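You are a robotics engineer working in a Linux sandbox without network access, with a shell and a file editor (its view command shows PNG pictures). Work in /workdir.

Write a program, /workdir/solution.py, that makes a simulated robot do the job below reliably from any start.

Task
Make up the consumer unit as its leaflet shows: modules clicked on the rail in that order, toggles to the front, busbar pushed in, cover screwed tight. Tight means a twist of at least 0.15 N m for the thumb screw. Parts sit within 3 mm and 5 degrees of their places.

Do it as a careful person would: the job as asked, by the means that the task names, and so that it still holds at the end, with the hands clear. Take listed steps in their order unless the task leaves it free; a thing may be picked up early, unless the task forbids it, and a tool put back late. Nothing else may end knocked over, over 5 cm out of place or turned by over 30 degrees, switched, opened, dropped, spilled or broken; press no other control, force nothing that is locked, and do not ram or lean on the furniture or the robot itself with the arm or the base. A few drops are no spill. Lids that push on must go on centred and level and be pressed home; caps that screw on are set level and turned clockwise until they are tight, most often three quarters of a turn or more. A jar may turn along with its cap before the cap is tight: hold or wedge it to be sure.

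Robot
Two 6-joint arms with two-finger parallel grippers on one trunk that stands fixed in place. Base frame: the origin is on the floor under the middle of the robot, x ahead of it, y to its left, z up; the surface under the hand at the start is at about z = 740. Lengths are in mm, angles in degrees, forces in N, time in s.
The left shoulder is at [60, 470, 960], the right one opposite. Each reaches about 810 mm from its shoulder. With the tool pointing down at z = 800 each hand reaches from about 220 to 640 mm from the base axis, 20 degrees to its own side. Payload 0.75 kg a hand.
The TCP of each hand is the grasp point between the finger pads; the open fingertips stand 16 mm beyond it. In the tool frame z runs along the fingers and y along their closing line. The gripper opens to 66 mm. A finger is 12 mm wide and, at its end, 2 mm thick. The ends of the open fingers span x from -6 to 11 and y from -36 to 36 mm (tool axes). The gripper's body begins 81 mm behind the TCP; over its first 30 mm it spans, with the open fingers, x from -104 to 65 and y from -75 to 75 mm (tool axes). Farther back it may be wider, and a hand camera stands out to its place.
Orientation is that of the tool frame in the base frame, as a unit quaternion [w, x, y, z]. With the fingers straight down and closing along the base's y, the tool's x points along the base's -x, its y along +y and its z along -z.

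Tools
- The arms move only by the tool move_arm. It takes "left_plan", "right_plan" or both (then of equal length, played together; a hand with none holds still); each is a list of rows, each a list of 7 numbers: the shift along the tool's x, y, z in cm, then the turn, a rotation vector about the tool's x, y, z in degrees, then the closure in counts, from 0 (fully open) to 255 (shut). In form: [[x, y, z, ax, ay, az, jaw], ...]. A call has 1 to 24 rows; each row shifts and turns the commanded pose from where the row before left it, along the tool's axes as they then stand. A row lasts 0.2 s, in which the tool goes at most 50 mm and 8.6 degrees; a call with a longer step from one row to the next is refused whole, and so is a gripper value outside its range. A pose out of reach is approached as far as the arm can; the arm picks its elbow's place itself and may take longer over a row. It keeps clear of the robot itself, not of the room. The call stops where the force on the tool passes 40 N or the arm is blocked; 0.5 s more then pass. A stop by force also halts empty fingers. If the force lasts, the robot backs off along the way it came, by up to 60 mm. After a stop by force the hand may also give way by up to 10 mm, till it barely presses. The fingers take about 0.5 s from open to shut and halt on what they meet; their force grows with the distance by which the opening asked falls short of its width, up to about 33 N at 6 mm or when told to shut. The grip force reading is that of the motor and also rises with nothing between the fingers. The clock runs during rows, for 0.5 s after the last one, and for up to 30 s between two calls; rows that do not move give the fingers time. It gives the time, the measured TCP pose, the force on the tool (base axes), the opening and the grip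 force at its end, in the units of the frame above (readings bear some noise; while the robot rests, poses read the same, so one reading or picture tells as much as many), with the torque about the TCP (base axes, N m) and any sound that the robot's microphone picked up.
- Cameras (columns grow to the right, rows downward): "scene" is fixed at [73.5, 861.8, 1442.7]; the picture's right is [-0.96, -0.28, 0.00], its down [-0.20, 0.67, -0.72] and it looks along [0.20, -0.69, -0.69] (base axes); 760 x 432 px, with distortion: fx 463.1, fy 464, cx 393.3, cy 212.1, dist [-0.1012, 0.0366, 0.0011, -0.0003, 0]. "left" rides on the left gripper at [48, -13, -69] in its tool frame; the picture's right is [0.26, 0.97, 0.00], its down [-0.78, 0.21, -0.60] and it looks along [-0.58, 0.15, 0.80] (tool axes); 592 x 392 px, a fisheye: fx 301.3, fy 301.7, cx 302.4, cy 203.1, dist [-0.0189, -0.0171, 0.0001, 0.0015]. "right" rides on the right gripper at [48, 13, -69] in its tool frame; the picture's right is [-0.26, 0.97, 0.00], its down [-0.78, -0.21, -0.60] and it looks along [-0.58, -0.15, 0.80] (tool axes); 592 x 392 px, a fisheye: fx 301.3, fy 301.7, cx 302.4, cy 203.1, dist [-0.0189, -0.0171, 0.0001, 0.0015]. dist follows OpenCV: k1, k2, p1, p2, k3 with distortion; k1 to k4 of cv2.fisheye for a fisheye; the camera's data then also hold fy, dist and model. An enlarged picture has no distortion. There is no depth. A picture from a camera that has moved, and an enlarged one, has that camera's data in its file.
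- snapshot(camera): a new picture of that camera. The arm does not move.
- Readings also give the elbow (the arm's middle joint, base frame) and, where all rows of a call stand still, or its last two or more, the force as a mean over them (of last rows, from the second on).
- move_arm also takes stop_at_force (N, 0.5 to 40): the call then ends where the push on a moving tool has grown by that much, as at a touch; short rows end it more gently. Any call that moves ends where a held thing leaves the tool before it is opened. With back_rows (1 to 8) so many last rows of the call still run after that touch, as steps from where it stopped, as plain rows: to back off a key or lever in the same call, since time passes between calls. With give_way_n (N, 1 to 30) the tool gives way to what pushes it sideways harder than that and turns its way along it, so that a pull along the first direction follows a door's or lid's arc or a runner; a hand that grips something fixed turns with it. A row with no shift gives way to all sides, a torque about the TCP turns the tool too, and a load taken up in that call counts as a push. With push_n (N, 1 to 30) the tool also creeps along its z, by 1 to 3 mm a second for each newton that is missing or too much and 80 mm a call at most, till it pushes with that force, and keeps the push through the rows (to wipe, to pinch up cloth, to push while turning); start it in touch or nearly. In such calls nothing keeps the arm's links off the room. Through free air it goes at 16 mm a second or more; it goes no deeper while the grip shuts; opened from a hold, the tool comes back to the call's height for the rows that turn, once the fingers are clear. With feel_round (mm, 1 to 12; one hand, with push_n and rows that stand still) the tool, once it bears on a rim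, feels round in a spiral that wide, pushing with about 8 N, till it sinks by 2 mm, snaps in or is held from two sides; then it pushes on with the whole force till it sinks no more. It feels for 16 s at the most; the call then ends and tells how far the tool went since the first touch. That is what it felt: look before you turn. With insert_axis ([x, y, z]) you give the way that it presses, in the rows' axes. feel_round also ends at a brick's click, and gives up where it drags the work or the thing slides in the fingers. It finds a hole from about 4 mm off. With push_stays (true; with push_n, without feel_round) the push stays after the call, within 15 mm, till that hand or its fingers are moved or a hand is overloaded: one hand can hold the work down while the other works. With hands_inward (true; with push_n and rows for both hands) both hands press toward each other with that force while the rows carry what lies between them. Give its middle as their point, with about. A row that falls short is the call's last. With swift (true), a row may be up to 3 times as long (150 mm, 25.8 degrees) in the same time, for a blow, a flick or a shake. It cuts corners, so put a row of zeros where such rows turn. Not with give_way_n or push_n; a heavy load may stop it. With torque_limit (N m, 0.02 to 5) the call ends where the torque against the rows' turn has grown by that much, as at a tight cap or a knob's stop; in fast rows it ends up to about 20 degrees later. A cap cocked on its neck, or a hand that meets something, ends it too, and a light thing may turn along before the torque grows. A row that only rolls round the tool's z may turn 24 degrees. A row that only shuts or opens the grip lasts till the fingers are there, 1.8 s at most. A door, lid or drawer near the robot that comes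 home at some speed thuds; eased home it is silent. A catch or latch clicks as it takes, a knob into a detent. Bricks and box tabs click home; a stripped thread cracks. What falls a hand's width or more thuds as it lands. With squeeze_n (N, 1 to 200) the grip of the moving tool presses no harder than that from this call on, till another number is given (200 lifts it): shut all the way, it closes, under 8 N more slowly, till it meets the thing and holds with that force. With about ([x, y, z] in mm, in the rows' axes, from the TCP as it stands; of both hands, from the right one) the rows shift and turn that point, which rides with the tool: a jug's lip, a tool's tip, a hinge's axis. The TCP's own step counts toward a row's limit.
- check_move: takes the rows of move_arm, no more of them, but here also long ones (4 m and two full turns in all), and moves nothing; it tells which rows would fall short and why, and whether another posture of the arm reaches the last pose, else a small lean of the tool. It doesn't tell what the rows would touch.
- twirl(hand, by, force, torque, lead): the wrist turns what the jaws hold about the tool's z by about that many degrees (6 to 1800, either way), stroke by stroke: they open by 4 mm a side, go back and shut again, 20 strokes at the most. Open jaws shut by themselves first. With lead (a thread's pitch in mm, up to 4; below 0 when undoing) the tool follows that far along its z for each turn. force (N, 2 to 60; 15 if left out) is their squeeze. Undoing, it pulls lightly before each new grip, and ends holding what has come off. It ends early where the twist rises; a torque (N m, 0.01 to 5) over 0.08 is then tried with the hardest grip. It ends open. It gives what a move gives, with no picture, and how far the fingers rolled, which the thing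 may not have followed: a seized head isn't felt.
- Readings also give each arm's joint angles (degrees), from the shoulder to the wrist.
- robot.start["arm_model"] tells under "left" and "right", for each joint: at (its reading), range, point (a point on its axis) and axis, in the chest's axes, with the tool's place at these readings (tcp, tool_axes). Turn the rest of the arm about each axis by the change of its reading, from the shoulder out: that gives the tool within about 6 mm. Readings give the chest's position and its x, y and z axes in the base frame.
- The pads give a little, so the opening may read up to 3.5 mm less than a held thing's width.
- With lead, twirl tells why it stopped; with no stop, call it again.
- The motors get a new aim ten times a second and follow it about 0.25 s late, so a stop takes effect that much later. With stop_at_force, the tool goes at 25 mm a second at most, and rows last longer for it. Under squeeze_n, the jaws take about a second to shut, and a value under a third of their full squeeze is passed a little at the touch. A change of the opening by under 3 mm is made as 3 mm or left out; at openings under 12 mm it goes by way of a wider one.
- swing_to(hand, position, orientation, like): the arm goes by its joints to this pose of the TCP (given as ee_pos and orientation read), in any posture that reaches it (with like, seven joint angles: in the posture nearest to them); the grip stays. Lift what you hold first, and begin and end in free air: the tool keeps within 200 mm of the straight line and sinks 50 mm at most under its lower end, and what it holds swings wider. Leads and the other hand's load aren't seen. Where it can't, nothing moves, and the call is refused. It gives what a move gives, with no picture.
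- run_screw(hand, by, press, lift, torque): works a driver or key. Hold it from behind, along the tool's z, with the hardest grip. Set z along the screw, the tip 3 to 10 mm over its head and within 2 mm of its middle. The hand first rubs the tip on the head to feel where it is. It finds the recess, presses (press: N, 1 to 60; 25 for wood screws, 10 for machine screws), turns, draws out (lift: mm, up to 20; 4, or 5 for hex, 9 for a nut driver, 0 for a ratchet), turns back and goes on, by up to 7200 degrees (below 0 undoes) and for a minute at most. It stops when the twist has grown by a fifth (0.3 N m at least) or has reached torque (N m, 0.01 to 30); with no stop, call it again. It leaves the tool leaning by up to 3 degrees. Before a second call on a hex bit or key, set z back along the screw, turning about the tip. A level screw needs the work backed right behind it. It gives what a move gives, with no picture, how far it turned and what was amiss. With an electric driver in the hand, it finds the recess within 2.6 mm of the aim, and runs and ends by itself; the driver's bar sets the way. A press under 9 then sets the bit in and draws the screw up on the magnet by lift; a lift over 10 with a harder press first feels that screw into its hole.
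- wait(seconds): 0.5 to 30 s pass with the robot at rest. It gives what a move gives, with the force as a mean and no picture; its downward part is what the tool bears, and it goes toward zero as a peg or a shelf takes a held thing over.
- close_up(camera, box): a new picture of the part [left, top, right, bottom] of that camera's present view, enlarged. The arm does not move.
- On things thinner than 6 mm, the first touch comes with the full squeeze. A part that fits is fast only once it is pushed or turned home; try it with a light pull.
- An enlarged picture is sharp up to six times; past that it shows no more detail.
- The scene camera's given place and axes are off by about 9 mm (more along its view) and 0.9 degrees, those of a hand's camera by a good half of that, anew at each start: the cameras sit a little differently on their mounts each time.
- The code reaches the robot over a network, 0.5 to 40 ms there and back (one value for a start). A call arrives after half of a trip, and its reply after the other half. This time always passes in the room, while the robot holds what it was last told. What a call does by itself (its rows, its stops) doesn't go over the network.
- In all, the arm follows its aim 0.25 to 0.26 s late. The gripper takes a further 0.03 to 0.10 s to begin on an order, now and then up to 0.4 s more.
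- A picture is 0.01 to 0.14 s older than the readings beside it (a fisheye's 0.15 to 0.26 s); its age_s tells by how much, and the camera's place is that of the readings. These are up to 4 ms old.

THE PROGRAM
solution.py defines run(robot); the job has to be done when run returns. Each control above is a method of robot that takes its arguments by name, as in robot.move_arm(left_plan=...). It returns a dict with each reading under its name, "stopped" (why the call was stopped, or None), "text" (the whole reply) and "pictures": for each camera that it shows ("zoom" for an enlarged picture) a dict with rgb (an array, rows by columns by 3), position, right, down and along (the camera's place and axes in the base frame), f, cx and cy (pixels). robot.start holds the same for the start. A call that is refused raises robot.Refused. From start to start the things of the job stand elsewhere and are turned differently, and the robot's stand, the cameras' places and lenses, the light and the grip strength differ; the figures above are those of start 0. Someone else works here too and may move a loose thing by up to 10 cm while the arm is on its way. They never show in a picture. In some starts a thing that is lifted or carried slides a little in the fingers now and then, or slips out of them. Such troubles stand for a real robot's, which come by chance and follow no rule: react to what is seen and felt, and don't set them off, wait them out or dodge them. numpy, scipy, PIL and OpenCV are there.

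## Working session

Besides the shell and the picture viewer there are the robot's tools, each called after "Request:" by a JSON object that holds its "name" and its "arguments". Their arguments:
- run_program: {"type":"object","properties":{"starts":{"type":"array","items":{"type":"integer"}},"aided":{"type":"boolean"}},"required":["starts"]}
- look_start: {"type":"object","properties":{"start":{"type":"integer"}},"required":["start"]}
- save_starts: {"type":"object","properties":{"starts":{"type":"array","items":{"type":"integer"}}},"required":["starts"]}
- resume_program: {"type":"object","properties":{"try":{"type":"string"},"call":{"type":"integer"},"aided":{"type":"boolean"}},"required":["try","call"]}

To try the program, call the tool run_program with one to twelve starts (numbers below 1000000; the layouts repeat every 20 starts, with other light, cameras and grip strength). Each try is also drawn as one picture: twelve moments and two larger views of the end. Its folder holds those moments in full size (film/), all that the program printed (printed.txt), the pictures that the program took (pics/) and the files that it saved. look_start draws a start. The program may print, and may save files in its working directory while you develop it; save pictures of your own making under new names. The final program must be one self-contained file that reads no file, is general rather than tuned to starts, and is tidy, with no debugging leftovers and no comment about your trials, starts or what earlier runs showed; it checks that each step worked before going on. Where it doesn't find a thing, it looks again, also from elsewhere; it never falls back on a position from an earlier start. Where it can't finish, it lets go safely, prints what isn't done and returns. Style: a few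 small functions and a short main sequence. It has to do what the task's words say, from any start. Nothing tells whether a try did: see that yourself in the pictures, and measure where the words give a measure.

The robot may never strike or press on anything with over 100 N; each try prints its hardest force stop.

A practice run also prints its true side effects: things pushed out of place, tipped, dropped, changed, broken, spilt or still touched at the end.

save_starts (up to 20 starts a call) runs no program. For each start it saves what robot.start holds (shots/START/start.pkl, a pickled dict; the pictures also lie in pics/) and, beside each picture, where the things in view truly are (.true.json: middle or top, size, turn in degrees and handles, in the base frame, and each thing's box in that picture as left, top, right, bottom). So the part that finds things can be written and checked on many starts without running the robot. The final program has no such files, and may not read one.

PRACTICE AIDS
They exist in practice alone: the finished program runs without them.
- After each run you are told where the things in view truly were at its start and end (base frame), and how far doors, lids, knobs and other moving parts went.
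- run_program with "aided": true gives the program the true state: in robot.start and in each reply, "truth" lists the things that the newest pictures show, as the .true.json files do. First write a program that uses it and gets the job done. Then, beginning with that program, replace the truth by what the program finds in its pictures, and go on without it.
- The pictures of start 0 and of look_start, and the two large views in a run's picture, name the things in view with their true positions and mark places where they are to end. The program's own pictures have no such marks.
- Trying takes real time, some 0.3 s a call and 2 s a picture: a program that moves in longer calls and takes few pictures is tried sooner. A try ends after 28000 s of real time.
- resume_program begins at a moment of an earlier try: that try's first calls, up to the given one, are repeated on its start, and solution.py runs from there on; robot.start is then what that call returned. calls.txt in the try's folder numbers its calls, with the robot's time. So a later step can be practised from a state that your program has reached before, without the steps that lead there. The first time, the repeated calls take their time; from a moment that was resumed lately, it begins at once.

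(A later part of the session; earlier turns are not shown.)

Request:
{"name": "run_program", "arguments": {"starts": [40,41,43,44,46,50,51,54,55,58,69,73], "aided": true}}

```text
start 40: the program ran to its end; ended at 1343 s after 823 calls; force stops 0; side effects: none; picture: runs/039_start40/film.png
truly, at the start (base frame, mm): consumer unit middle [303.0, 163.0, 779.0], turned -91.0 degrees; comb busbar middle [453.0, 191.0, 756.0], turned -91.0 degrees; unit cover middle [317.0, 448.0, 778.0], turned -91.0 degrees; red main switch middle [406.0, -28.0, 785.0], turned -91.0 degrees; black trip switch middle [270.0, -77.0, 785.0], turned -91.0 degrees; blue breaker middle [404.0, -138.0, 785.0], turned -91.0 degrees; yellow breaker middle [403.0, -233.0, 785.0], turned -91.0 degrees; blue breaker middle [269.0, -187.0, 785.0], turned -91.0 degrees; green breaker middle [405.0, -88.0, 785.0], turned -91.0 degrees; yellow breaker middle [271.0, -17.0, 785.0], turned -91.0 degrees; green breaker middle [269.0, -137.0, 785.0], turned -91.0 degrees; blank module middle [404.0, -188.0, 781.0], turned -91.0 degrees; thumb screw middle [447.0, 86.0, 765.0], turned -91.0 degrees; thumb screw middle [471.0, 34.0, 760.0], turned -124.0 degrees; consumer unit kit board middle [333.0, 163.0, 751.0], turned -91.0 degrees; consumer unit leaflet middle [649.0, 110.0, 873.0], turned -89.0 degrees
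truly, at the end (base frame, mm): consumer unit middle [302.0, 166.0, 779.0], turned -92.0 degrees; comb busbar middle [273.0, 148.0, 786.0], turned -92.0 degrees; unit cover middle [303.0, 164.0, 800.0], turned -92.0 degrees; red main switch middle [319.0, 247.0, 799.0], turned -91.0 degrees; black trip switch middle [318.0, 211.0, 799.0], turned -92.0 degrees; blue breaker middle [317.0, 184.0, 799.0], turned -91.0 degrees; yellow breaker middle [317.0, 166.0, 799.0], turned -91.0 degrees; blue breaker middle [316.0, 148.0, 799.0], turned -91.0 degrees; green breaker middle [316.0, 130.0, 799.0], turned -91.0 degrees; yellow breaker middle [315.0, 112.0, 799.0], turned -91.0 degrees; green breaker middle [315.0, 94.0, 799.0], turned -91.0 degrees; blank module middle [314.0, 76.0, 795.0], turned -92.0 degrees; thumb screw middle [227.0, 83.0, 814.0], turned -170.0 degrees; thumb screw middle [232.0, 253.0, 814.0], turned 52.0 degrees; consumer unit kit board middle [334.0, 163.0, 751.0], turned -91.0 degrees; consumer unit leaflet middle [649.0, 110.0, 873.0], turned -89.0 degrees
truly, parts that move: brown mailer right inner wall turns from 90 (shut) to 0 (open) degrees: 0 at the start, 0 to 0 on the way, 0 at the end

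start 41: the program ran to its end; ended at 1200 s after 723 calls; force stops 0; side effects: none; picture: runs/039_start41/film.png
truly, at the start (base frame, mm): consumer unit middle [361.0, 275.0, 779.0], turned -90.0 degrees; comb busbar middle [521.0, 336.0, 756.0], turned -90.0 degrees; unit cover middle [372.0, 560.0, 778.0], turned -90.0 degrees; red main switch middle [465.0, 85.0, 785.0], turned -90.0 degrees; black trip switch middle [311.0, -134.0, 767.0], turned -114.0 degrees; blue breaker middle [465.0, -25.0, 785.0], turned -90.0 degrees; yellow breaker middle [464.0, -120.0, 785.0], turned -90.0 degrees; blue breaker middle [329.0, -75.0, 785.0], turned -90.0 degrees; green breaker middle [465.0, 25.0, 785.0], turned -90.0 degrees; yellow breaker middle [330.0, 95.0, 785.0], turned -90.0 degrees; green breaker middle [330.0, -25.0, 785.0], turned -90.0 degrees; blank module middle [464.0, -75.0, 781.0], turned -90.0 degrees; thumb screw middle [505.0, 199.0, 765.0], turned -90.0 degrees; thumb screw middle [505.0, 146.0, 765.0], turned -90.0 degrees; consumer unit kit board middle [391.0, 275.0, 751.0], turned -90.0 degrees; consumer unit leaflet middle [675.0, 270.0, 873.0], turned -85.0 degrees
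truly, at the end (base frame, mm): consumer unit middle [358.0, 278.0, 779.0], turned -90.0 degrees; comb busbar middle [329.0, 259.0, 786.0], turned -90.0 degrees; unit cover middle [359.0, 279.0, 800.0], turned -91.0 degrees; red main switch middle [373.0, 359.0, 799.0], turned -90.0 degrees; black trip switch middle [373.0, 323.0, 799.0], turned -90.0 degrees; blue breaker middle [373.0, 296.0, 799.0], turned -90.0 degrees; yellow breaker middle [373.0, 278.0, 799.0], turned -90.0 degrees; blue breaker middle [373.0, 260.0, 799.0], turned -90.0 degrees; green breaker middle [372.0, 242.0, 799.0], turned -90.0 degrees; yellow breaker middle [372.0, 224.0, 799.0], turned -90.0 degrees; green breaker middle [372.0, 206.0, 799.0], turned -90.0 degrees; blank module middle [372.0, 188.0, 795.0], turned -90.0 degrees; thumb screw middle [286.0, 364.0, 814.0], turned -136.0 degrees; thumb screw middle [285.0, 194.0, 814.0], turned -143.0 degrees; consumer unit kit board middle [391.0, 275.0, 751.0], turned -90.0 degrees
truly, parts that move: brown mailer right inner wall turns from 90 (shut) to 0 (open) degrees: 0 at the start, 0 to 0 on the way, 0 at the end

start 43: the program ran to its end; ended at 1005 s after 641 calls; force stops 0; side effects: none; picture: runs/039_start43/film.png
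truly, at the start (base frame, mm): consumer unit middle [333.0, 316.0, 779.0], turned -90.0 degrees; comb busbar middle [463.0, 350.0, 756.0], turned -90.0 degrees; unit cover middle [322.0, 604.0, 778.0], turned -90.0 degrees; red main switch middle [420.0, 129.0, 785.0], turned -90.0 degrees; black trip switch middle [285.0, 79.0, 785.0], turned -90.0 degrees; blue breaker middle [420.0, 19.0, 785.0], turned -90.0 degrees; yellow breaker middle [421.0, -76.0, 785.0], turned -90.0 degrees; blue breaker middle [285.0, -31.0, 785.0], turned -90.0 degrees; green breaker middle [420.0, 69.0, 785.0], turned -90.0 degrees; yellow breaker middle [285.0, 139.0, 785.0], turned -90.0 degrees; green breaker middle [285.0, 19.0, 785.0], turned -90.0 degrees; blank module middle [420.0, -31.0, 781.0], turned -90.0 degrees; thumb screw middle [459.0, 245.0, 765.0], turned -90.0 degrees; thumb screw middle [459.0, 192.0, 765.0], turned -90.0 degrees; consumer unit leaflet middle [622.0, 383.0, 873.0], turned -89.0 degrees; consumer unit kit board middle [344.0, 319.0, 751.0], turned -90.0 degrees
truly, at the end (base frame, mm): consumer unit middle [332.0, 319.0, 779.0], turned -90.0 degrees; comb busbar middle [304.0, 302.0, 786.0], turned -90.0 degrees; unit cover middle [333.0, 318.0, 800.0], turned -91.0 degrees; red main switch middle [348.0, 400.0, 799.0], turned -91.0 degrees; black trip switch middle [348.0, 364.0, 799.0], turned -90.0 degrees; blue breaker middle [347.0, 337.0, 799.0], turned -90.0 degrees; yellow breaker middle [347.0, 319.0, 799.0], turned -90.0 degrees; blue breaker middle [347.0, 301.0, 799.0], turned -90.0 degrees; green breaker middle [347.0, 283.0, 799.0], turned -90.0 degrees; yellow breaker middle [347.0, 265.0, 799.0], turned -90.0 degrees; green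 breaker middle [347.0, 247.0, 799.0], turned -90.0 degrees; blank module middle [347.0, 229.0, 795.0], turned -90.0 degrees; thumb screw middle [261.0, 405.0, 814.0], turned 165.0 degrees; thumb screw middle [260.0, 235.0, 814.0], turned -151.0 degrees; consumer unit kit board middle [344.0, 320.0, 751.0], turned -90.0 degrees

start 44: the program ran to its end; ended at 1377 s after 806 calls; force stops 0; side effects: none; picture: runs/039_start44/film.png
truly, at the start (base frame, mm): consumer unit middle [298.0, 173.0, 779.0], turned -88.0 degrees; comb busbar middle [447.0, 207.0, 756.0], turned -88.0 degrees; unit cover middle [300.0, 458.0, 778.0], turned -88.0 degrees; red main switch middle [409.0, -14.0, 785.0], turned -88.0 degrees; black trip switch middle [275.0, -68.0, 785.0], turned -88.0 degrees; blue breaker middle [412.0, -124.0, 785.0], turned -88.0 degrees; yellow breaker middle [415.0, -219.0, 785.0], turned -88.0 degrees; blue breaker middle [279.0, -178.0, 785.0], turned -88.0 degrees; green breaker middle [411.0, -74.0, 785.0], turned -88.0 degrees; yellow breaker middle [274.0, -8.0, 785.0], turned -88.0 degrees; green breaker middle [277.0, -128.0, 785.0], turned -88.0 degrees; blank module middle [414.0, -174.0, 781.0], turned -88.0 degrees; thumb screw middle [445.0, 102.0, 765.0], turned -88.0 degrees; thumb screw middle [447.0, 49.0, 765.0], turned -88.0 degrees; consumer unit kit board middle [328.0, 173.0, 751.0], turned -88.0 degrees; consumer unit leaflet middle [620.0, 227.0, 873.0], turned -86.0 degrees
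truly, at the end (base frame, mm): consumer unit middle [298.0, 175.0, 779.0], turned -89.0 degrees; comb busbar middle [270.0, 158.0, 786.0], turned -89.0 degrees; unit cover middle [299.0, 173.0, 800.0], turned -89.0 degrees; red main switch middle [311.0, 256.0, 799.0], turned -88.0 degrees; black trip switch middle [312.0, 220.0, 799.0], turned -89.0 degrees; blue breaker middle [313.0, 193.0, 799.0], turned -88.0 degrees; yellow breaker middle [313.0, 175.0, 799.0], turned -88.0 degrees; blue breaker middle [314.0, 157.0, 799.0], turned -89.0 degrees; green breaker middle [314.0, 139.0, 799.0], turned -89.0 degrees; yellow breaker middle [315.0, 121.0, 799.0], turned -89.0 degrees; green breaker middle [315.0, 103.0, 799.0], turned -89.0 degrees; blank module middle [315.0, 85.0, 795.0], turned -89.0 degrees; thumb screw middle [228.0, 88.0, 814.0], turned -175.0 degrees; thumb screw middle [224.0, 258.0, 814.0], turned -125.0 degrees; consumer unit kit board middle [329.0, 174.0, 751.0], turned -88.0 degrees; consumer unit leaflet middle [620.0, 227.0, 873.0], turned -86.0 degrees
truly, parts that move: brown mailer right inner wall turns from 90 (shut) to 0 (open) degrees: 0 at the start, 0 to 0 on the way, 0 at the end

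start 46: the program ran to its end; ended at 1417 s after 855 calls; force stops 0; side effects: none; picture: runs/039_start46/film.png
truly, at the start (base frame, mm): consumer unit middle [298.0, 120.0, 779.0], turned -90.0 degrees; comb busbar middle [448.0, 150.0, 756.0], turned -90.0 degrees; unit cover middle [308.0, 405.0, 778.0], turned -90.0 degrees; red main switch middle [317.0, -286.0, 767.0], turned -65.0 degrees; black trip switch middle [268.0, -120.0, 785.0], turned -90.0 degrees; blue breaker middle [403.0, -180.0, 785.0], turned -90.0 degrees; yellow breaker middle [403.0, -275.0, 785.0], turned -90.0 degrees; blue breaker middle [268.0, -230.0, 785.0], turned -90.0 degrees; green breaker middle [403.0, -130.0, 785.0], turned -90.0 degrees; yellow breaker middle [268.0, -60.0, 785.0], turned -90.0 degrees; green breaker middle [268.0, -180.0, 785.0], turned -90.0 degrees; blank module middle [403.0, -230.0, 781.0], turned -90.0 degrees; thumb screw middle [443.0, 45.0, 765.0], turned -90.0 degrees; thumb screw middle [443.0, -8.0, 765.0], turned -90.0 degrees; consumer unit kit board middle [328.0, 120.0, 751.0], turned -90.0 degrees; consumer unit leaflet middle [640.0, 36.0, 873.0], turned -84.0 degrees
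truly, at the end (base frame, mm): consumer unit middle [296.0, 123.0, 779.0], turned -91.0 degrees; comb busbar middle [268.0, 106.0, 786.0], turned -91.0 degrees; unit cover middle [295.0, 121.0, 800.0], turned -91.0 degrees; red main switch middle [313.0, 203.0, 799.0], turned -91.0 degrees; black trip switch middle [312.0, 167.0, 799.0], turned -91.0 degrees; blue breaker middle [312.0, 140.0, 799.0], turned -91.0 degrees; yellow breaker middle [311.0, 122.0, 799.0], turned -91.0 degrees; blue breaker middle [311.0, 104.0, 799.0], turned -91.0 degrees; green breaker middle [311.0, 86.0, 799.0], turned -91.0 degrees; yellow breaker middle [310.0, 68.0, 799.0], turned -91.0 degrees; green breaker middle [310.0, 50.0, 799.0], turned -91.0 degrees; blank module middle [311.0, 32.0, 795.0], turned -91.0 degrees; thumb screw middle [223.0, 39.0, 814.0], turned -167.0 degrees; thumb screw middle [226.0, 209.0, 814.0], turned 172.0 degrees; consumer unit kit board middle [329.0, 120.0, 751.0], turned -90.0 degrees; consumer unit leaflet middle [640.0, 36.0, 873.0], turned -84.0 degrees
truly, parts that move: brown mailer right inner wall turns from 90 (shut) to 0 (open) degrees: 0 at the start, 0 to 0 on the way, 0 at the end

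start 50: the program ran to its end; ended at 1303 s after 781 calls; force stops 0; side effects: none; picture: runs/039_start50/film.png
truly, at the start (base frame, mm): consumer unit middle [334.0, 139.0, 779.0], turned -90.0 degrees; comb busbar middle [484.0, 194.0, 756.0], turned -68.0 degrees; unit cover middle [346.0, 424.0, 778.0], turned -90.0 degrees; red main switch middle [438.0, -52.0, 785.0], turned -90.0 degrees; black trip switch middle [286.0, -273.0, 767.0], turned -102.0 degrees; blue breaker middle [438.0, -162.0, 785.0], turned -90.0 degrees; yellow breaker middle [437.0, -257.0, 785.0], turned -90.0 degrees; blue breaker middle [303.0, -211.0, 785.0], turned -90.0 degrees; green breaker middle [438.0, -112.0, 785.0], turned -90.0 degrees; yellow breaker middle [303.0, -41.0, 785.0], turned -90.0 degrees; green breaker middle [303.0, -161.0, 785.0], turned -90.0 degrees; blank module middle [438.0, -212.0, 781.0], turned -90.0 degrees; thumb screw middle [479.0, 63.0, 765.0], turned -90.0 degrees; thumb screw middle [479.0, 10.0, 765.0], turned -90.0 degrees; consumer unit kit board middle [364.0, 139.0, 751.0], turned -90.0 degrees; consumer unit leaflet middle [655.0, 140.0, 873.0], turned -92.0 degrees
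truly, at the end (base frame, mm): consumer unit middle [334.0, 141.0, 779.0], turned -91.0 degrees; comb busbar middle [305.0, 123.0, 786.0], turned -91.0 degrees; unit cover middle [335.0, 139.0, 800.0], turned -91.0 degrees; red main switch middle [350.0, 222.0, 799.0], turned -91.0 degrees; black trip switch middle [350.0, 186.0, 799.0], turned -90.0 degrees; blue breaker middle [349.0, 159.0, 799.0], turned -90.0 degrees; yellow breaker middle [349.0, 141.0, 799.0], turned -90.0 degrees; blue breaker middle [349.0, 123.0, 799.0], turned -91.0 degrees; green breaker middle [349.0, 105.0, 799.0], turned -91.0 degrees; yellow breaker middle [348.0, 87.0, 799.0], turned -91.0 degrees; green breaker middle [348.0, 69.0, 799.0], turned -91.0 degrees; blank module middle [348.0, 51.0, 795.0], turned -91.0 degrees; thumb screw middle [263.0, 227.0, 814.0], turned 123.0 degrees; thumb screw middle [261.0, 57.0, 814.0], turned -141.0 degrees; consumer unit kit board middle [365.0, 139.0, 751.0], turned -90.0 degrees; consumer unit leaflet middle [655.0, 140.0, 873.0], turned -92.0 degrees
truly, parts that move: brown mailer right inner wall turns from 90 (shut) to 0 (open) degrees: 0 at the start, 0 to 0 on the way, 0 at the end

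start 51: the program ran to its end; ended at 1403 s after 840 calls; force stops 0; side effects: none; picture: runs/039_start51/film.png
truly, at the start (base frame, mm): consumer unit middle [304.0, 169.0, 779.0], turned -90.0 degrees; comb busbar middle [441.0, 221.0, 756.0], turned 88.0 degrees; unit cover middle [347.0, 469.0, 778.0], turned -90.0 degrees; red main switch middle [408.0, -21.0, 785.0], turned -90.0 degrees; black trip switch middle [272.0, -70.0, 785.0], turned -90.0 degrees; blue breaker middle [407.0, -131.0, 785.0], turned -90.0 degrees; yellow breaker middle [407.0, -226.0, 785.0], turned -90.0 degrees; blue breaker middle [272.0, -180.0, 785.0], turned -90.0 degrees; green breaker middle [407.0, -81.0, 785.0], turned -90.0 degrees; yellow breaker middle [273.0, -10.0, 785.0], turned -90.0 degrees; green breaker middle [272.0, -130.0, 785.0], turned -90.0 degrees; blank module middle [407.0, -181.0, 781.0], turned -90.0 degrees; thumb screw middle [448.0, 94.0, 765.0], turned -90.0 degrees; thumb screw middle [448.0, 41.0, 765.0], turned -90.0 degrees; consumer unit kit board middle [334.0, 169.0, 751.0], turned -90.0 degrees; consumer unit leaflet middle [623.0, 286.0, 873.0], turned -91.0 degrees
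truly, at the end (base frame, mm): consumer unit middle [304.0, 172.0, 779.0], turned -91.0 degrees; comb busbar middle [275.0, 155.0, 786.0], turned -91.0 degrees; unit cover middle [304.0, 174.0, 800.0], turned -91.0 degrees; red main switch middle [320.0, 253.0, 799.0], turned -91.0 degrees; black trip switch middle [319.0, 217.0, 799.0], turned -91.0 degrees; blue breaker middle [319.0, 190.0, 799.0], turned -91.0 degrees; yellow breaker middle [319.0, 172.0, 799.0], turned -91.0 degrees; blue breaker middle [318.0, 154.0, 799.0], turned -91.0 degrees; green breaker middle [318.0, 136.0, 799.0], turned -91.0 degrees; yellow breaker middle [318.0, 118.0, 799.0], turned -90.0 degrees; green breaker middle [318.0, 100.0, 799.0], turned -91.0 degrees; blank module middle [317.0, 82.0, 795.0], turned -91.0 degrees; thumb screw middle [233.0, 258.0, 814.0], turned -128.0 degrees; thumb screw middle [231.0, 88.0, 814.0], turned -160.0 degrees; consumer unit kit board middle [334.0, 170.0, 751.0], turned -90.0 degrees; consumer unit leaflet middle [623.0, 286.0, 873.0], turned -91.0 degrees
truly, parts that move: brown mailer right inner wall turns from 90 (shut) to 0 (open) degrees: 0 at the start, 0 to 0 on the way, 0 at the end

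start 54: the program ran to its end; ended at 1294 s after 793 calls; force stops 0; side effects: none; picture: runs/039_start54/film.png
truly, at the start (base frame, mm): consumer unit middle [356.0, 165.0, 779.0], turned -89.0 degrees; comb busbar middle [505.0, 199.0, 756.0], turned -89.0 degrees; unit cover middle [360.0, 451.0, 778.0], turned -89.0 degrees; red main switch middle [465.0, -22.0, 785.0], turned -89.0 degrees; black trip switch middle [331.0, -75.0, 785.0], turned -89.0 degrees; blue breaker middle [467.0, -132.0, 785.0], turned -89.0 degrees; yellow breaker middle [469.0, -227.0, 785.0], turned -89.0 degrees; blue breaker middle [333.0, -185.0, 785.0], turned -89.0 degrees; green breaker middle [466.0, -82.0, 785.0], turned -89.0 degrees; yellow breaker middle [330.0, -15.0, 785.0], turned -89.0 degrees; green breaker middle [332.0, -135.0, 785.0], turned -89.0 degrees; blank module middle [468.0, -182.0, 781.0], turned -89.0 degrees; thumb screw middle [502.0, 94.0, 765.0], turned -89.0 degrees; thumb screw middle [504.0, 9.0, 760.0], turned 170.0 degrees; consumer unit kit board middle [386.0, 166.0, 751.0], turned -89.0 degrees; consumer unit leaflet middle [700.0, 81.0, 873.0], turned -91.0 degrees
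truly, at the end (base frame, mm): consumer unit middle [353.0, 170.0, 779.0], turned -89.0 degrees; comb busbar middle [325.0, 150.0, 786.0], turned -89.0 degrees; unit cover middle [351.0, 169.0, 800.0], turned -89.0 degrees; red main switch middle [367.0, 251.0, 799.0], turned -89.0 degrees; black trip switch middle [367.0, 215.0, 799.0], turned -89.0 degrees; blue breaker middle [367.0, 188.0, 799.0], turned -89.0 degrees; yellow breaker middle [368.0, 170.0, 799.0], turned -89.0 degrees; blue breaker middle [368.0, 152.0, 799.0], turned -89.0 degrees; green breaker middle [368.0, 134.0, 799.0], turned -89.0 degrees; yellow breaker middle [368.0, 116.0, 799.0], turned -89.0 degrees; green breaker middle [368.0, 98.0, 799.0], turned -89.0 degrees; blank module middle [368.0, 80.0, 795.0], turned -89.0 degrees; thumb screw middle [282.0, 84.0, 814.0], turned -145.0 degrees; thumb screw middle [280.0, 254.0, 814.0], turned -59.0 degrees; consumer unit kit board middle [386.0, 167.0, 751.0], turned -89.0 degrees; consumer unit leaflet middle [700.0, 81.0, 873.0], turned -91.0 degrees
truly, parts that move: brown mailer right inner wall turns from 90 (shut) to 0 (open) degrees: 0 at the start, 0 to 0 on the way, 0 at the end

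start 55: the program ran to its end; ended at 1020 s after 640 calls; force stops 0; side effects: none; picture: runs/039_start55/film.png
truly, at the start (base frame, mm): consumer unit middle [300.0, 360.0, 779.0], turned -90.0 degrees; comb busbar middle [450.0, 391.0, 756.0], turned -90.0 degrees; unit cover middle [308.0, 645.0, 778.0], turned -90.0 degrees; red main switch middle [406.0, 171.0, 785.0], turned -90.0 degrees; black trip switch middle [272.0, 120.0, 785.0], turned -90.0 degrees; blue breaker middle [407.0, 61.0, 785.0], turned -90.0 degrees; yellow breaker middle [408.0, -34.0, 785.0], turned -90.0 degrees; blue breaker middle [272.0, 10.0, 785.0], turned -90.0 degrees; green breaker middle [407.0, 111.0, 785.0], turned -90.0 degrees; yellow breaker middle [271.0, 180.0, 785.0], turned -90.0 degrees; green breaker middle [272.0, 60.0, 785.0], turned -90.0 degrees; blank module middle [407.0, 11.0, 781.0], turned -90.0 degrees; thumb screw middle [445.0, 286.0, 765.0], turned -90.0 degrees; thumb screw middle [446.0, 233.0, 765.0], turned -90.0 degrees; consumer unit kit board middle [330.0, 360.0, 751.0], turned -90.0 degrees; consumer unit leaflet middle [625.0, 239.0, 873.0], turned -86.0 degrees
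truly, at the end (base frame, mm): consumer unit middle [297.0, 361.0, 779.0], turned -89.0 degrees; comb busbar middle [269.0, 342.0, 786.0], turned -90.0 degrees; unit cover middle [298.0, 359.0, 800.0], turned -90.0 degrees; red main switch middle [311.0, 442.0, 799.0], turned -89.0 degrees; black trip switch middle [312.0, 406.0, 799.0], turned -89.0 degrees; blue breaker middle [312.0, 379.0, 799.0], turned -90.0 degrees; yellow breaker middle [312.0, 361.0, 799.0], turned -89.0 degrees; blue breaker middle [312.0, 343.0, 799.0], turned -89.0 degrees; green breaker middle [312.0, 325.0, 799.0], turned -89.0 degrees; yellow breaker middle [313.0, 307.0, 799.0], turned -89.0 degrees; green breaker middle [313.0, 289.0, 799.0], turned -89.0 degrees; blank module middle [313.0, 271.0, 795.0], turned -89.0 degrees; thumb screw middle [224.0, 446.0, 814.0], turned -132.0 degrees; thumb screw middle [226.0, 276.0, 814.0], turned -154.0 degrees; consumer unit leaflet middle [625.0, 239.0, 873.0], turned -86.0 degrees; consumer unit kit board middle [330.0, 360.0, 751.0], turned -90.0 degrees
truly, parts that move: brown mailer right inner wall turns from 90 (shut) to 0 (open) degrees: 0 at the start, 0 to 0 on the way, 0 at the end

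start 58: the program ran to its end; ended at 1387 s after 834 calls; force stops 0; side effects: none; picture: runs/039_start58/film.png
truly, at the start (base frame, mm): consumer unit middle [337.0, 132.0, 779.0], turned -91.0 degrees; comb busbar middle [486.0, 184.0, 756.0], turned 69.0 degrees; unit cover middle [352.0, 417.0, 778.0], turned -91.0 degrees; red main switch middle [440.0, -60.0, 785.0], turned -91.0 degrees; black trip switch middle [304.0, -108.0, 785.0], turned -91.0 degrees; blue breaker middle [438.0, -170.0, 785.0], turned -91.0 degrees; yellow breaker middle [437.0, -265.0, 785.0], turned -91.0 degrees; blue breaker middle [302.0, -218.0, 785.0], turned -91.0 degrees; green breaker middle [439.0, -120.0, 785.0], turned -91.0 degrees; yellow breaker middle [305.0, -48.0, 785.0], turned -91.0 degrees; green breaker middle [303.0, -168.0, 785.0], turned -91.0 degrees; blank module middle [437.0, -220.0, 781.0], turned -91.0 degrees; thumb screw middle [481.0, 55.0, 765.0], turned -91.0 degrees; thumb screw middle [481.0, 2.0, 765.0], turned -91.0 degrees; consumer unit kit board middle [367.0, 131.0, 751.0], turned -91.0 degrees
truly, at the end (base frame, mm): consumer unit middle [338.0, 135.0, 779.0], turned -92.0 degrees; comb busbar middle [309.0, 116.0, 786.0], turned -92.0 degrees; unit cover middle [339.0, 134.0, 800.0], turned -92.0 degrees; red main switch middle [355.0, 216.0, 799.0], turned -92.0 degrees; black trip switch middle [354.0, 180.0, 799.0], turned -91.0 degrees; blue breaker middle [353.0, 153.0, 799.0], turned -91.0 degrees; yellow breaker middle [353.0, 135.0, 799.0], turned -91.0 degrees; blue breaker middle [352.0, 117.0, 799.0], turned -91.0 degrees; green breaker middle [352.0, 99.0, 799.0], turned -92.0 degrees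; yellow breaker middle [351.0, 81.0, 799.0], turned -92.0 degrees; green breaker middle [351.0, 63.0, 799.0], turned -92.0 degrees; blank module middle [350.0, 45.0, 795.0], turned -92.0 degrees; thumb screw middle [268.0, 222.0, 814.0], turned -142.0 degrees; thumb screw middle [263.0, 52.0, 814.0], turned -148.0 degrees; consumer unit kit board middle [368.0, 132.0, 751.0], turned -91.0 degrees; consumer unit leaflet middle [675.0, 169.0, 873.0], turned -85.0 degrees
truly, parts that move: brown mailer right inner wall turns from 90 (shut) to 0 (open) degrees: 0 at the start, 0 to 0 on the way, 0 at the end

start 69: the program ran to its end; ended at 1237 s after 738 calls; force stops 0; side effects: none; picture: runs/039_start69/film.png
truly, at the start (base frame, mm): consumer unit middle [398.0, 268.0, 779.0], turned -92.0 degrees; comb busbar middle [529.0, 301.0, 756.0], turned -83.0 degrees; unit cover middle [419.0, 553.0, 778.0], turned -92.0 degrees; red main switch middle [569.0, -60.0, 766.0], turned -2.0 degrees; black trip switch middle [513.0, 73.0, 785.0], turned -92.0 degrees; blue breaker middle [491.0, -36.0, 785.0], turned -92.0 degrees; yellow breaker middle [487.0, -131.0, 785.0], turned -92.0 degrees; blue breaker middle [354.0, -80.0, 785.0], turned -92.0 degrees; green breaker middle [493.0, 14.0, 785.0], turned -92.0 degrees; yellow breaker middle [361.0, 89.0, 785.0], turned -92.0 degrees; green breaker middle [356.0, -30.0, 785.0], turned -92.0 degrees; blank module middle [489.0, -86.0, 781.0], turned -92.0 degrees; thumb screw middle [540.0, 188.0, 765.0], turned -92.0 degrees; thumb screw middle [538.0, 135.0, 765.0], turned -92.0 degrees; consumer unit kit board middle [428.0, 267.0, 751.0], turned -92.0 degrees
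truly, at the end (base frame, mm): consumer unit middle [396.0, 271.0, 779.0], turned -93.0 degrees; comb busbar middle [367.0, 252.0, 786.0], turned -93.0 degrees; unit cover middle [397.0, 273.0, 800.0], turned -93.0 degrees; red main switch middle [415.0, 351.0, 799.0], turned -92.0 degrees; black trip switch middle [413.0, 315.0, 799.0], turned -93.0 degrees; blue breaker middle [410.0, 252.0, 799.0], turned -92.0 degrees; yellow breaker middle [411.0, 270.0, 799.0], turned -92.0 degrees; blue breaker middle [412.0, 288.0, 799.0], turned -92.0 degrees; green breaker middle [410.0, 234.0, 799.0], turned -93.0 degrees; yellow breaker middle [409.0, 216.0, 799.0], turned -92.0 degrees; green breaker middle [408.0, 198.0, 799.0], turned -93.0 degrees; blank module middle [407.0, 180.0, 795.0], turned -93.0 degrees; thumb screw middle [328.0, 359.0, 814.0], turned -127.0 degrees; thumb screw middle [320.0, 189.0, 814.0], turned -138.0 degrees; consumer unit kit board middle [428.0, 268.0, 751.0], turned -92.0 degrees

start 73: the program ran to its end; ended at 912 s after 491 calls; force stops 0; side effects: none; picture: runs/039_start73/film.png
truly, at the start (base frame, mm): consumer unit middle [303.0, 269.0, 779.0], turned -92.0 degrees; comb busbar middle [454.0, 294.0, 756.0], turned -92.0 degrees; unit cover middle [353.0, 550.0, 778.0], turned 76.0 degrees; red main switch middle [297.0, -160.0, 765.0], turned -92.0 degrees; black trip switch middle [266.0, 30.0, 785.0], turned -92.0 degrees; blue breaker middle [399.0, -35.0, 785.0], turned -92.0 degrees; yellow breaker middle [396.0, -130.0, 785.0], turned -92.0 degrees; blue breaker middle [262.0, -80.0, 785.0], turned -92.0 degrees; green breaker middle [400.0, 15.0, 785.0], turned -92.0 degrees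; yellow breaker middle [267.0, 90.0, 785.0], turned -92.0 degrees; green breaker middle [264.0, -30.0, 785.0], turned -92.0 degrees; blank module middle [397.0, -85.0, 781.0], turned -92.0 degrees; thumb screw middle [446.0, 189.0, 765.0], turned -92.0 degrees; thumb screw middle [444.0, 136.0, 765.0], turned -92.0 degrees; consumer unit leaflet middle [628.0, 268.0, 873.0], turned -93.0 degrees; consumer unit kit board middle [333.0, 268.0, 751.0], turned -92.0 degrees
truly, at the end (base frame, mm): consumer unit middle [303.0, 269.0, 779.0], turned -92.0 degrees; comb busbar middle [433.0, 282.0, 761.0], turned -98.0 degrees; unit cover middle [353.0, 550.0, 778.0], turned 76.0 degrees; red main switch middle [321.0, 350.0, 799.0], turned -92.0 degrees; black trip switch middle [320.0, 314.0, 799.0], turned -92.0 degrees; blue breaker middle [319.0, 287.0, 799.0], turned -92.0 degrees; yellow breaker middle [318.0, 269.0, 799.0], turned -92.0 degrees; blue breaker middle [318.0, 251.0, 799.0], turned -92.0 degrees; green breaker middle [317.0, 233.0, 799.0], turned -92.0 degrees; yellow breaker middle [317.0, 215.0, 799.0], turned -91.0 degrees; green breaker middle [316.0, 197.0, 799.0], turned -91.0 degrees; blank module middle [315.0, 179.0, 795.0], turned -92.0 degrees; thumb screw middle [446.0, 189.0, 765.0], turned -92.0 degrees; thumb screw middle [444.0, 136.0, 765.0], turned -92.0 degrees; consumer unit kit board middle [333.0, 268.0, 751.0], turned -92.0 degrees; consumer unit leaflet middle [628.0, 268.0, 873.0], turned -93.0 degrees
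Trouble: the left arm was stopped: stopped in row 7 (left hand): the held thing left the tool; the commanded pose is now the measured one.
Trouble: the left arm was stopped: stopped in row 7 (left hand): the held thing left the tool; the commanded pose is now the measured one.
Trouble: the left arm was stopped: stopped in row 8 (left hand): the held thing left the tool; the commanded pose is now the measured one.
Trouble: no way to grip the busbar part was found.
Trouble: no way to grip the busbar part was found.
Trouble: no way to grip the busbar part was found.
Trouble: no way to grip the busbar part was found.
Trouble: no way to grip the busbar part was found.
Trouble: no way to grip the busbar part was found.
NOT DONE push the busbar in there was too much trouble
```

```bash
cd /workdir/runs; cat ../tmp/m1.py | head -30; tail -1 039_start40/truth.log | cut -c1-900; for s in 039_start*; do echo "== $s"; grep -E "TROUBLE|MISS|twist| bore| sunk|DONE" $s/dev.log | cut -c1-130; done
```

```text
import re,glob,sys
import numpy as np
for d in sorted(glob.glob(sys.argv[1]+'_start*')):
    L=open(d+'/dev.log').read().split('\n'); name=None
    for i,l in enumerate(L):
        if l.startswith('STEP'): name=l.split()[4] if 'click' in l else None
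        if name and l.startswith(' bear 3') and ' 2.2 ' in l:
            out=[]
            prev=[x for x in L[:i] if x.startswith(' off')][-1]
            v=np.array(re.findall(r'\[([^\]]*)\]',prev)[0].split(),float); out.append('%4.1f %4.1f |'%(v[0],v[1]))
            j=i
            while L[j].startswith((' bear',' press')):
                b=re.findall(r'\[([^\]]*)\]',L[j]); v=np.array(b[-2].split(),float)
                s=L[j].rsplit(']',1)[1].split(); s=s[0] if s and s[0][0].isalpha() else ''
                out.append('%s%5.1f%5.1f%5.1f %s|'%('' if 'bear' in L[j] else 'P',v[0],v[1],v[2],s.replace('snap','S').replace('pop','p'))); j+=1
            print(d[-2:],'%-6s'%name,*out)
[820, 170, [{"name": "consumer unit", "centre": [302.0, 166.0, 779.0], "size": [250.0, 190.0, 60.0], "yaw": -92.0, "tilt": 0, "foot_top_z": [749.0, 809.0]}, {"name": "comb busbar", "centre": [273.0, 148.0, 786.0], "size": [130.0, 24.0, 14.0], "yaw": -92.0, "tilt": 0, "foot_top_z": [779.0, 793.0]}, {"name": "unit cover", "centre": [303.0, 164.0, 800.0], "size": [250.0, 190.0, 58.0], "yaw": -92.0, "tilt": 0, "foot_top_z": [771.0, 828.0]}, {"name": "red main switch", "centre": [319.0, 247.0, 799.0], "size": [35.0, 82.0, 73.0], "yaw": -91.0, "tilt": 0, "foot_top_z": [763.0, 836.0]}, {"name": "black trip switch", "centre": [318.0, 211.0, 799.0], "size": [35.0, 82.0, 73.0], "yaw": -92.0, "tilt": 0, "foot_top_z": [763.0, 836.0]}, {"name": "blue breaker", "centre": [317.0, 184.0, 799.0], "size": [17.0, 82.0, 73.0], "yaw": -91.0, "tilt": 0, "foot_top_z": [763.0, 836.0]}, {"name": "yellow breaker"
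== 039_start40
 bore [-0.2  0. ] [-0.6 -0.4] 5.0669227 140
 sunk 4.8
  twist 0.025
  twist 0.029
 bore [0. 0.] [-1.6 -0.8] 5.707457 151
 sunk 4.7
  twist 0.045
  twist 0.034
  twist -0.014
  twist 0.115
  twist 0.055
  twist 0.380
  twist 0.043
  twist 0.107
  twist 0.004
  twist 0.306
DONE 1334.2 cpu 132.770164649
== 039_start41
 bore [0.  0.2] [ 0.6 -0.8] 4.825317 135
 sunk 5.2
  twist 0.045
 bore [-0.2  0.2] [ 1.2 -1.4] 5.9400005 146
 sunk 5.2
  twist 0.021
  twist 0.101
  twist -0.004
  twist 0.050
  twist 0.380
  twist 0.054
  twist 0.047
  twist 0.096
  twist 0.359
DONE 1191.4 cpu 150.739443083
== 039_start43
 bore [0. 0.] [-1.  -0.2] 6.5662894 118
 sunk 5.6
  twist 0.008
  twist 0.120
 bore [-0.2  0. ] [-0.6 -0.8] 5.4069414 129
 sunk 5.0
  twist -0.006
  twist 0.110
  twist 0.029
  twist 0.309
  twist 0.031
  twist 0.034
  twist 0.098
  twist 0.096
  twist 0.031
  twist 0.258
DONE 996.2 cpu 106.739600954
== 039_start44
 bore [-0.2  0. ] [-1.2 -0.8] 3.5642312 163
 sunk 1.9
 sunk 5.3
 bore [-0.2  0. ] [-0.8 -0.4] 6.1343474 176
 sunk 4.6
  twist 0.125
  twist 0.105
  twist -0.009
  twist 0.125
  twist 0.112
  twist 0.311
  twist 0.097
  twist 0.087
  twist 0.320
DONE 1367.8 cpu 175.981178848
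== 039_start46
 bore [-0.4  0.2] [-1.2  0.6] 7.0763125 151
 sunk 5.2
  twist 0.083
 bore [-0.2  0. ] [-1.   1.2] 7.2161446 162
 sunk 5.0
  twist -0.005
  twist 0.065
  twist 0.043
  twist 0.065
  twist 0.300
  twist 0.023
  twist 0.058
  twist 0.042
  twist 0.108
  twist 0.272
DONE 1408.7 cpu 131.404026096
== 039_start50
 bore [-0.4  0. ] [-1.  -0.2] 6.859273 144
 sunk 5.7
  twist 0.068
 bore [0.2 0.2] [-1.4 -1.4] 3.5846083 155
 sunk 4.8
  twist 0.090
  twist 0.072
  twist 0.140
  twist 0.133
  twist 0.056
  twist 0.283
  twist 0.048
  twist 0.074
  twist 0.247
DONE 1298.4 cpu 133.911804669
== 039_start51
  MISS 22.8
 bore [0. 0.] [ 2.8 -0.2] 4.3444242 153
 sunk 0.4
 sunk 4.8
  twist 0.091
 bore [0.  0.2] [ 2.  -0.8] 4.4377284 166
 sunk 4.2
 sunk 5.0
  twist 0.059
  twist 0.056
  twist 0.030
  twist 0.273
  twist 0.033
  twist 0.111
  twist 0.252
DONE 1397.2 cpu 149.123530032
== 039_start54
 bore [0. 0.] [-1.  1.] 6.1917915 136
 sunk 4.8
 bore [0. 0.] [-1.2  1.2] 7.7833595 147
 sunk 4.2
 sunk 5.7
  twist 0.040
  twist 0.053
  twist 0.143
  twist 0.115
  twist 0.072
  twist 0.280
  twist 0.031
  twist 0.087
  twist 0.087
  twist 0.067
  twist 0.273
DONE 1285.6 cpu 119.593355954
== 039_start55
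 bore [-0.2  0. ] [-2.4 -2. ] 4.278154 128
 sunk 4.5
 bore [ 0.  -0.2] [-0.8 -0.6] 6.6987367 139
 sunk 4.6
  twist 0.026
  twist 0.111
  twist 0.059
  twist 0.020
  twist 0.057
  twist 0.302
  twist 0.067
  twist 0.075
  twist 0.088
  twist 0.357
DONE 1013.2 cpu 149.058449901
== 039_start58
 bore [-0.4  0. ] [-0.8 -0.4] 4.4996085 143
 sunk 2.5
 sunk 1.4
 sunk 3.6
 sunk 5.8
 bore [0. 0.] [-0.4 -1. ] 4.642779 160
 sunk 5.1
  twist -0.006
  twist -0.019
  twist 0.118
  twist 0.025
  twist 0.079
  twist 0.370
  twist 0.084
  twist 0.068
  twist 0.079
  twist 0.081
  twist 0.044
  twist 0.399
DONE 1378.3 cpu 165.282876887
== 039_start69
 bore [0. 0.] [2.2 0.2] 6.3207264 138
 sunk 5.3
 bore [0. 0.] [ 2.2 -0.4] 5.442401 149
 sunk 5.2
  twist 0.085
  twist 0.040
  twist 0.108
  twist 0.021
  twist 0.116
  twist 0.053
  twist 0.093
  twist 0.239
  twist 0.011
  twist 0.129
  twist 0.009
  twist 0.231
DONE 1227.3 cpu 135.10456166
== 039_start73
TROUBLE the left arm was stopped: stopped in row 7 (left hand): the held thing left the tool; the commanded pose is now the measur
TROUBLE the left arm was stopped: stopped in row 7 (left hand): the held thing left the tool; the commanded pose is now the measur
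TROUBLE the left arm was stopped: stopped in row 8 (left hand): the held thing left the tool; the commanded pose is now the measur
TROUBLE no way to grip the busbar part was found 722.7
TROUBLE no way to grip the busbar part was found 763.2
TROUBLE no way to grip the busbar part was found 790.6
TROUBLE no way to grip the busbar part was found 816.3
TROUBLE no way to grip the busbar part was found 843.1
TROUBLE no way to grip the busbar part was found 873.1
```

```bash
cd /workdir/runs; grep -E "STEP|TROUBLE|TAKE|ROOM|found (busbar|cover)|put down" 039_start73/dev.log | cut -c1-190; awk '/STEP 10/,0' 039_start73/dev.log | head -40 | cut -c1-200; cat ../tmp/tr.py
```

```text
STEP 0 find the parts
found cover 0.8 0.92 [356.65 548.85 749.    -0.    -0.    75.99]
found busbar 0.8 0.96 [453.2  295.58 749.    -0.    -0.   -91.83]
STEP 1 click the red module on
TAKE red right [ 296.39 -193.13  759.27  -78.33   11.29  -93.28] tool z [-0.1  -0.4  -0.91] (44.8, 62, 2, False) t 78.7
 put down [520.  -3.  -9.   0.  -0.  90.] 24.246946605483746
TAKE red right [ 319.64 -251.35  740.     -0.     -0.     -1.78] tool z [ 0. -0. -1.] (44.8, 62, 0.0, False) t 131.9
 put down [240.    7.    0.7  -0.   -0.  -90. ] 12.072734649826693
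TAKE red left [336.38  26.81 749.    -0.     0.   178.11] tool z [-0. -0. -1.] (44.8, 62, 0, True) t 161.8
TROUBLE the left arm was stopped: stopped in row 7 (left hand): the held thing left the tool; the commanded pose is now the measured one 184.1
TAKE red left [ 336.11   25.44  749.     -0.      0.   -179.81] tool z [-0. -0. -1.] (44.8, 62, 0, True) t 189.4
STEP 2 click the black module on
TAKE black left [270.41  30.5  749.    -0.     0.   -91.87] tool z [-0. -0. -1.] (44.8, 62, 0, True) t 221.5
STEP 3 click the blue module on
TAKE blue right [403.45 -33.38 749.    -0.     0.   -91.73] tool z [-0. -0. -1.] (44.8, 62, 0, True) t 252.0
 put down [240.    7.    0.7  -0.   -0.  -90. ] 10.48506467007633
TAKE blue left [336.11  27.64 749.     0.     0.   178.38] tool z [-0.  0. -1.] (44.8, 62, 0, True) t 289.4
STEP 4 click the yellow module on
TAKE yellow right [ 401.24 -128.52  749.     -0.      0.    -91.72] tool z [-0. -0. -1.] (44.8, 62, 0, True) t 327.9
 put down [240.    7.    0.7  -0.   -0.  -90. ] 10.490015760610177
TAKE yellow left [337.68  26.29 749.    -0.     0.   178.21] tool z [-0. -0. -1.] (44.8, 62, 0, True) t 362.6
STEP 5 click the blue module on
TAKE blue right [266.69 -79.3  749.    -0.     0.   -91.84] tool z [-0. -0. -1.] (44.8, 62, 0, True) t 406.1
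 put down [240.    7.    0.7  -0.   -0.  -90. ] 10.496392938351729
TAKE blue left [337.04  27.37 749.    -0.     0.   178.3 ] tool z [-0. -0. -1.] (44.8, 62, 0, True) t 439.5
STEP 6 click the green module on
TAKE green left [404.94  16.94 749.     0.     0.   -91.72] tool z [-0.  0. -1.] (44.8, 62, 0, True) t 481.7
STEP 7 click the yellow module on
TAKE yellow left [273.86  90.6  749.    -0.    -0.   -91.79] tool z [ 0. -0. -1.] (44.8, 62, 0, True) t 515.9
STEP 8 click the green module on
TAKE green left [268.42 -29.25 749.     0.    -0.   -92.05] tool z [ 0.  0. -1.] (44.8, 62, 0, True) t 552.3
TROUBLE the left arm was stopped: stopped in row 7 (left hand): the held thing left the tool; the commanded pose is now the measured one 567.4
TAKE green left [265.97 -31.06 753.92 -34.08   1.06 -91.67] tool z [-0.02 -0.56 -0.83] (44.8, 62, 0, True) t 572.6
STEP 9 click the blank module on
TAKE blank right [402.92 -83.49 749.    -0.     0.   -90.99] tool z [-0. -0. -1.] (44.8, 62, 0, True) t 617.1
 put down [240.   17.    0.7  -0.   -0.  -90. ] 10.50710800479681
TAKE blank left [347.34  26.27 749.    -0.     0.   178.25] tool z [-0. -0. -1.] (44.8, 62, 0, True) t 652.0
STEP 10 push the busbar in
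TAKE busbar left [453.2  295.58 749.    -0.    -0.   -91.83] tool z [ 0. -0. -1.] (13.5, 42, 0.0, True) t 699.1
TROUBLE the left arm was stopped: stopped in row 8 (left hand): the held thing left the tool; the commanded pose is now the measured one 717.7
found busbar 0.72 0.75 [364.32 293.73 786.17   0.81   9.98  87.96]
TROUBLE no way to grip the busbar part was found 722.7
found cover 0.8 0.93 [357.32 550.15 749.    -0.    -0.    76.03]
found busbar 0.72 0.74 [367.28 279.18 788.79   2.39   5.23  87.7 ]
TROUBLE no way to grip the busbar part was found 763.2
TROUBLE no way to grip the busbar part was found 790.6
found cover 0.8 0.93 [356.68 550.25 749.    -0.    -0.    75.99]
found busbar 0.72 0.75 [367.37 296.82 783.94   4.25  19.55  88.22]
TROUBLE no way to grip the busbar part was found 816.3
TROUBLE no way to grip the busbar part was found 843.1
found cover 0.8 0.94 [357.79 550.65 749.    -0.    -0.    75.99]
found busbar 0.72 0.76 [368.94 276.75 782.93   2.35  14.66  88.12]
TROUBLE no way to grip the busbar part was found 873.1
STEP 10 push the busbar in
TAKE busbar left [453.2  295.58 749.    -0.    -0.   -91.83] tool z [ 0. -0. -1.] (13.5, 42, 0.0, True) t 699.1
  refind busbar 0.95 [-0.65 -0.47  0.29 -0.07 -0.53  0.  ] 104
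  refine busbar 0.93 [-0.05  0.87  1.04  0.32  1.26  0.12] 105
  settled [-1.13  0.14 -0.92 -0.06  0.35 -0.07]
TROUBLE the left arm was stopped: stopped in row 8 (left hand): the held thing left the tool; the commanded pose is now the measured one 717.7
found busbar 0.72 0.75 [364.32 293.73 786.17   0.81   9.98  87.96]
TROUBLE no way to grip the busbar part was found 722.7
found unit 0.8 0.88 [307.15 271.61 749.     0.    -0.   -91.69]
found cover 0.8 0.93 [357.32 550.15 749.    -0.    -0.    76.03]
found screw 0.8 0.94 [447.81 139.05 751.     0.    -0.   -14.05]
found screw 0.8 0.92 [450.12 191.41 751.     0.    -0.    40.84]
found busbar 0.72 0.74 [367.28 279.18 788.79   2.39   5.23  87.7 ]
TROUBLE no way to grip the busbar part was found 763.2
TROUBLE no way to grip the busbar part was found 790.6
found unit 0.8 0.89 [306.76 270.55 749.    -0.    -0.   -91.8 ]
found cover 0.8 0.93 [356.68 550.25 749.    -0.    -0.    75.99]
found screw 0.8 0.93 [448.31 138.19 751.     0.     0.   -58.9 ]
found screw 0.8 0.92 [ 449.87  190.74  751.      0.     -0.   -132.63]
found busbar 0.72 0.75 [367.37 296.82 783.94   4.25  19.55  88.22]
TROUBLE no way to grip the busbar part was found 816.3
TROUBLE no way to grip the busbar part was found 843.1
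found unit 0.8 0.89 [307.7  270.46 749.     0.    -0.   -91.81]
found cover 0.8 0.94 [357.79 550.65 749.    -0.    -0.    75.99]
found screw 0.8 0.94 [449.81 190.63 751.     0.     0.    64.94]
found screw 0.8 0.92 [448.37 137.57 751.     0.     0.   -83.11]
found busbar 0.72 0.76 [368.94 276.75 782.93   2.35  14.66  88.12]
TROUBLE no way to grip the busbar part was found 873.1
FAILED push the busbar in
import sys,json
# usage: tr.py run_start name from to   (overlay numbers)
d,name,a,b=sys.argv[1],sys.argv[2],int(sys.argv[3]),int(sys.argv[4]); last=None
for l in open(f'/workdir/runs/{d}/truth.log'):
    n,kk,tr=json.loads(l)
    if a<=kk+1<=b:
        o=[(t['name'][-8:],t['centre'],t['yaw'],t['tilt']) for t in tr if any(x in t['name'] for x in name.split(','))]
        if o!=last: print(n,kk+1,*o)
        last=o
```

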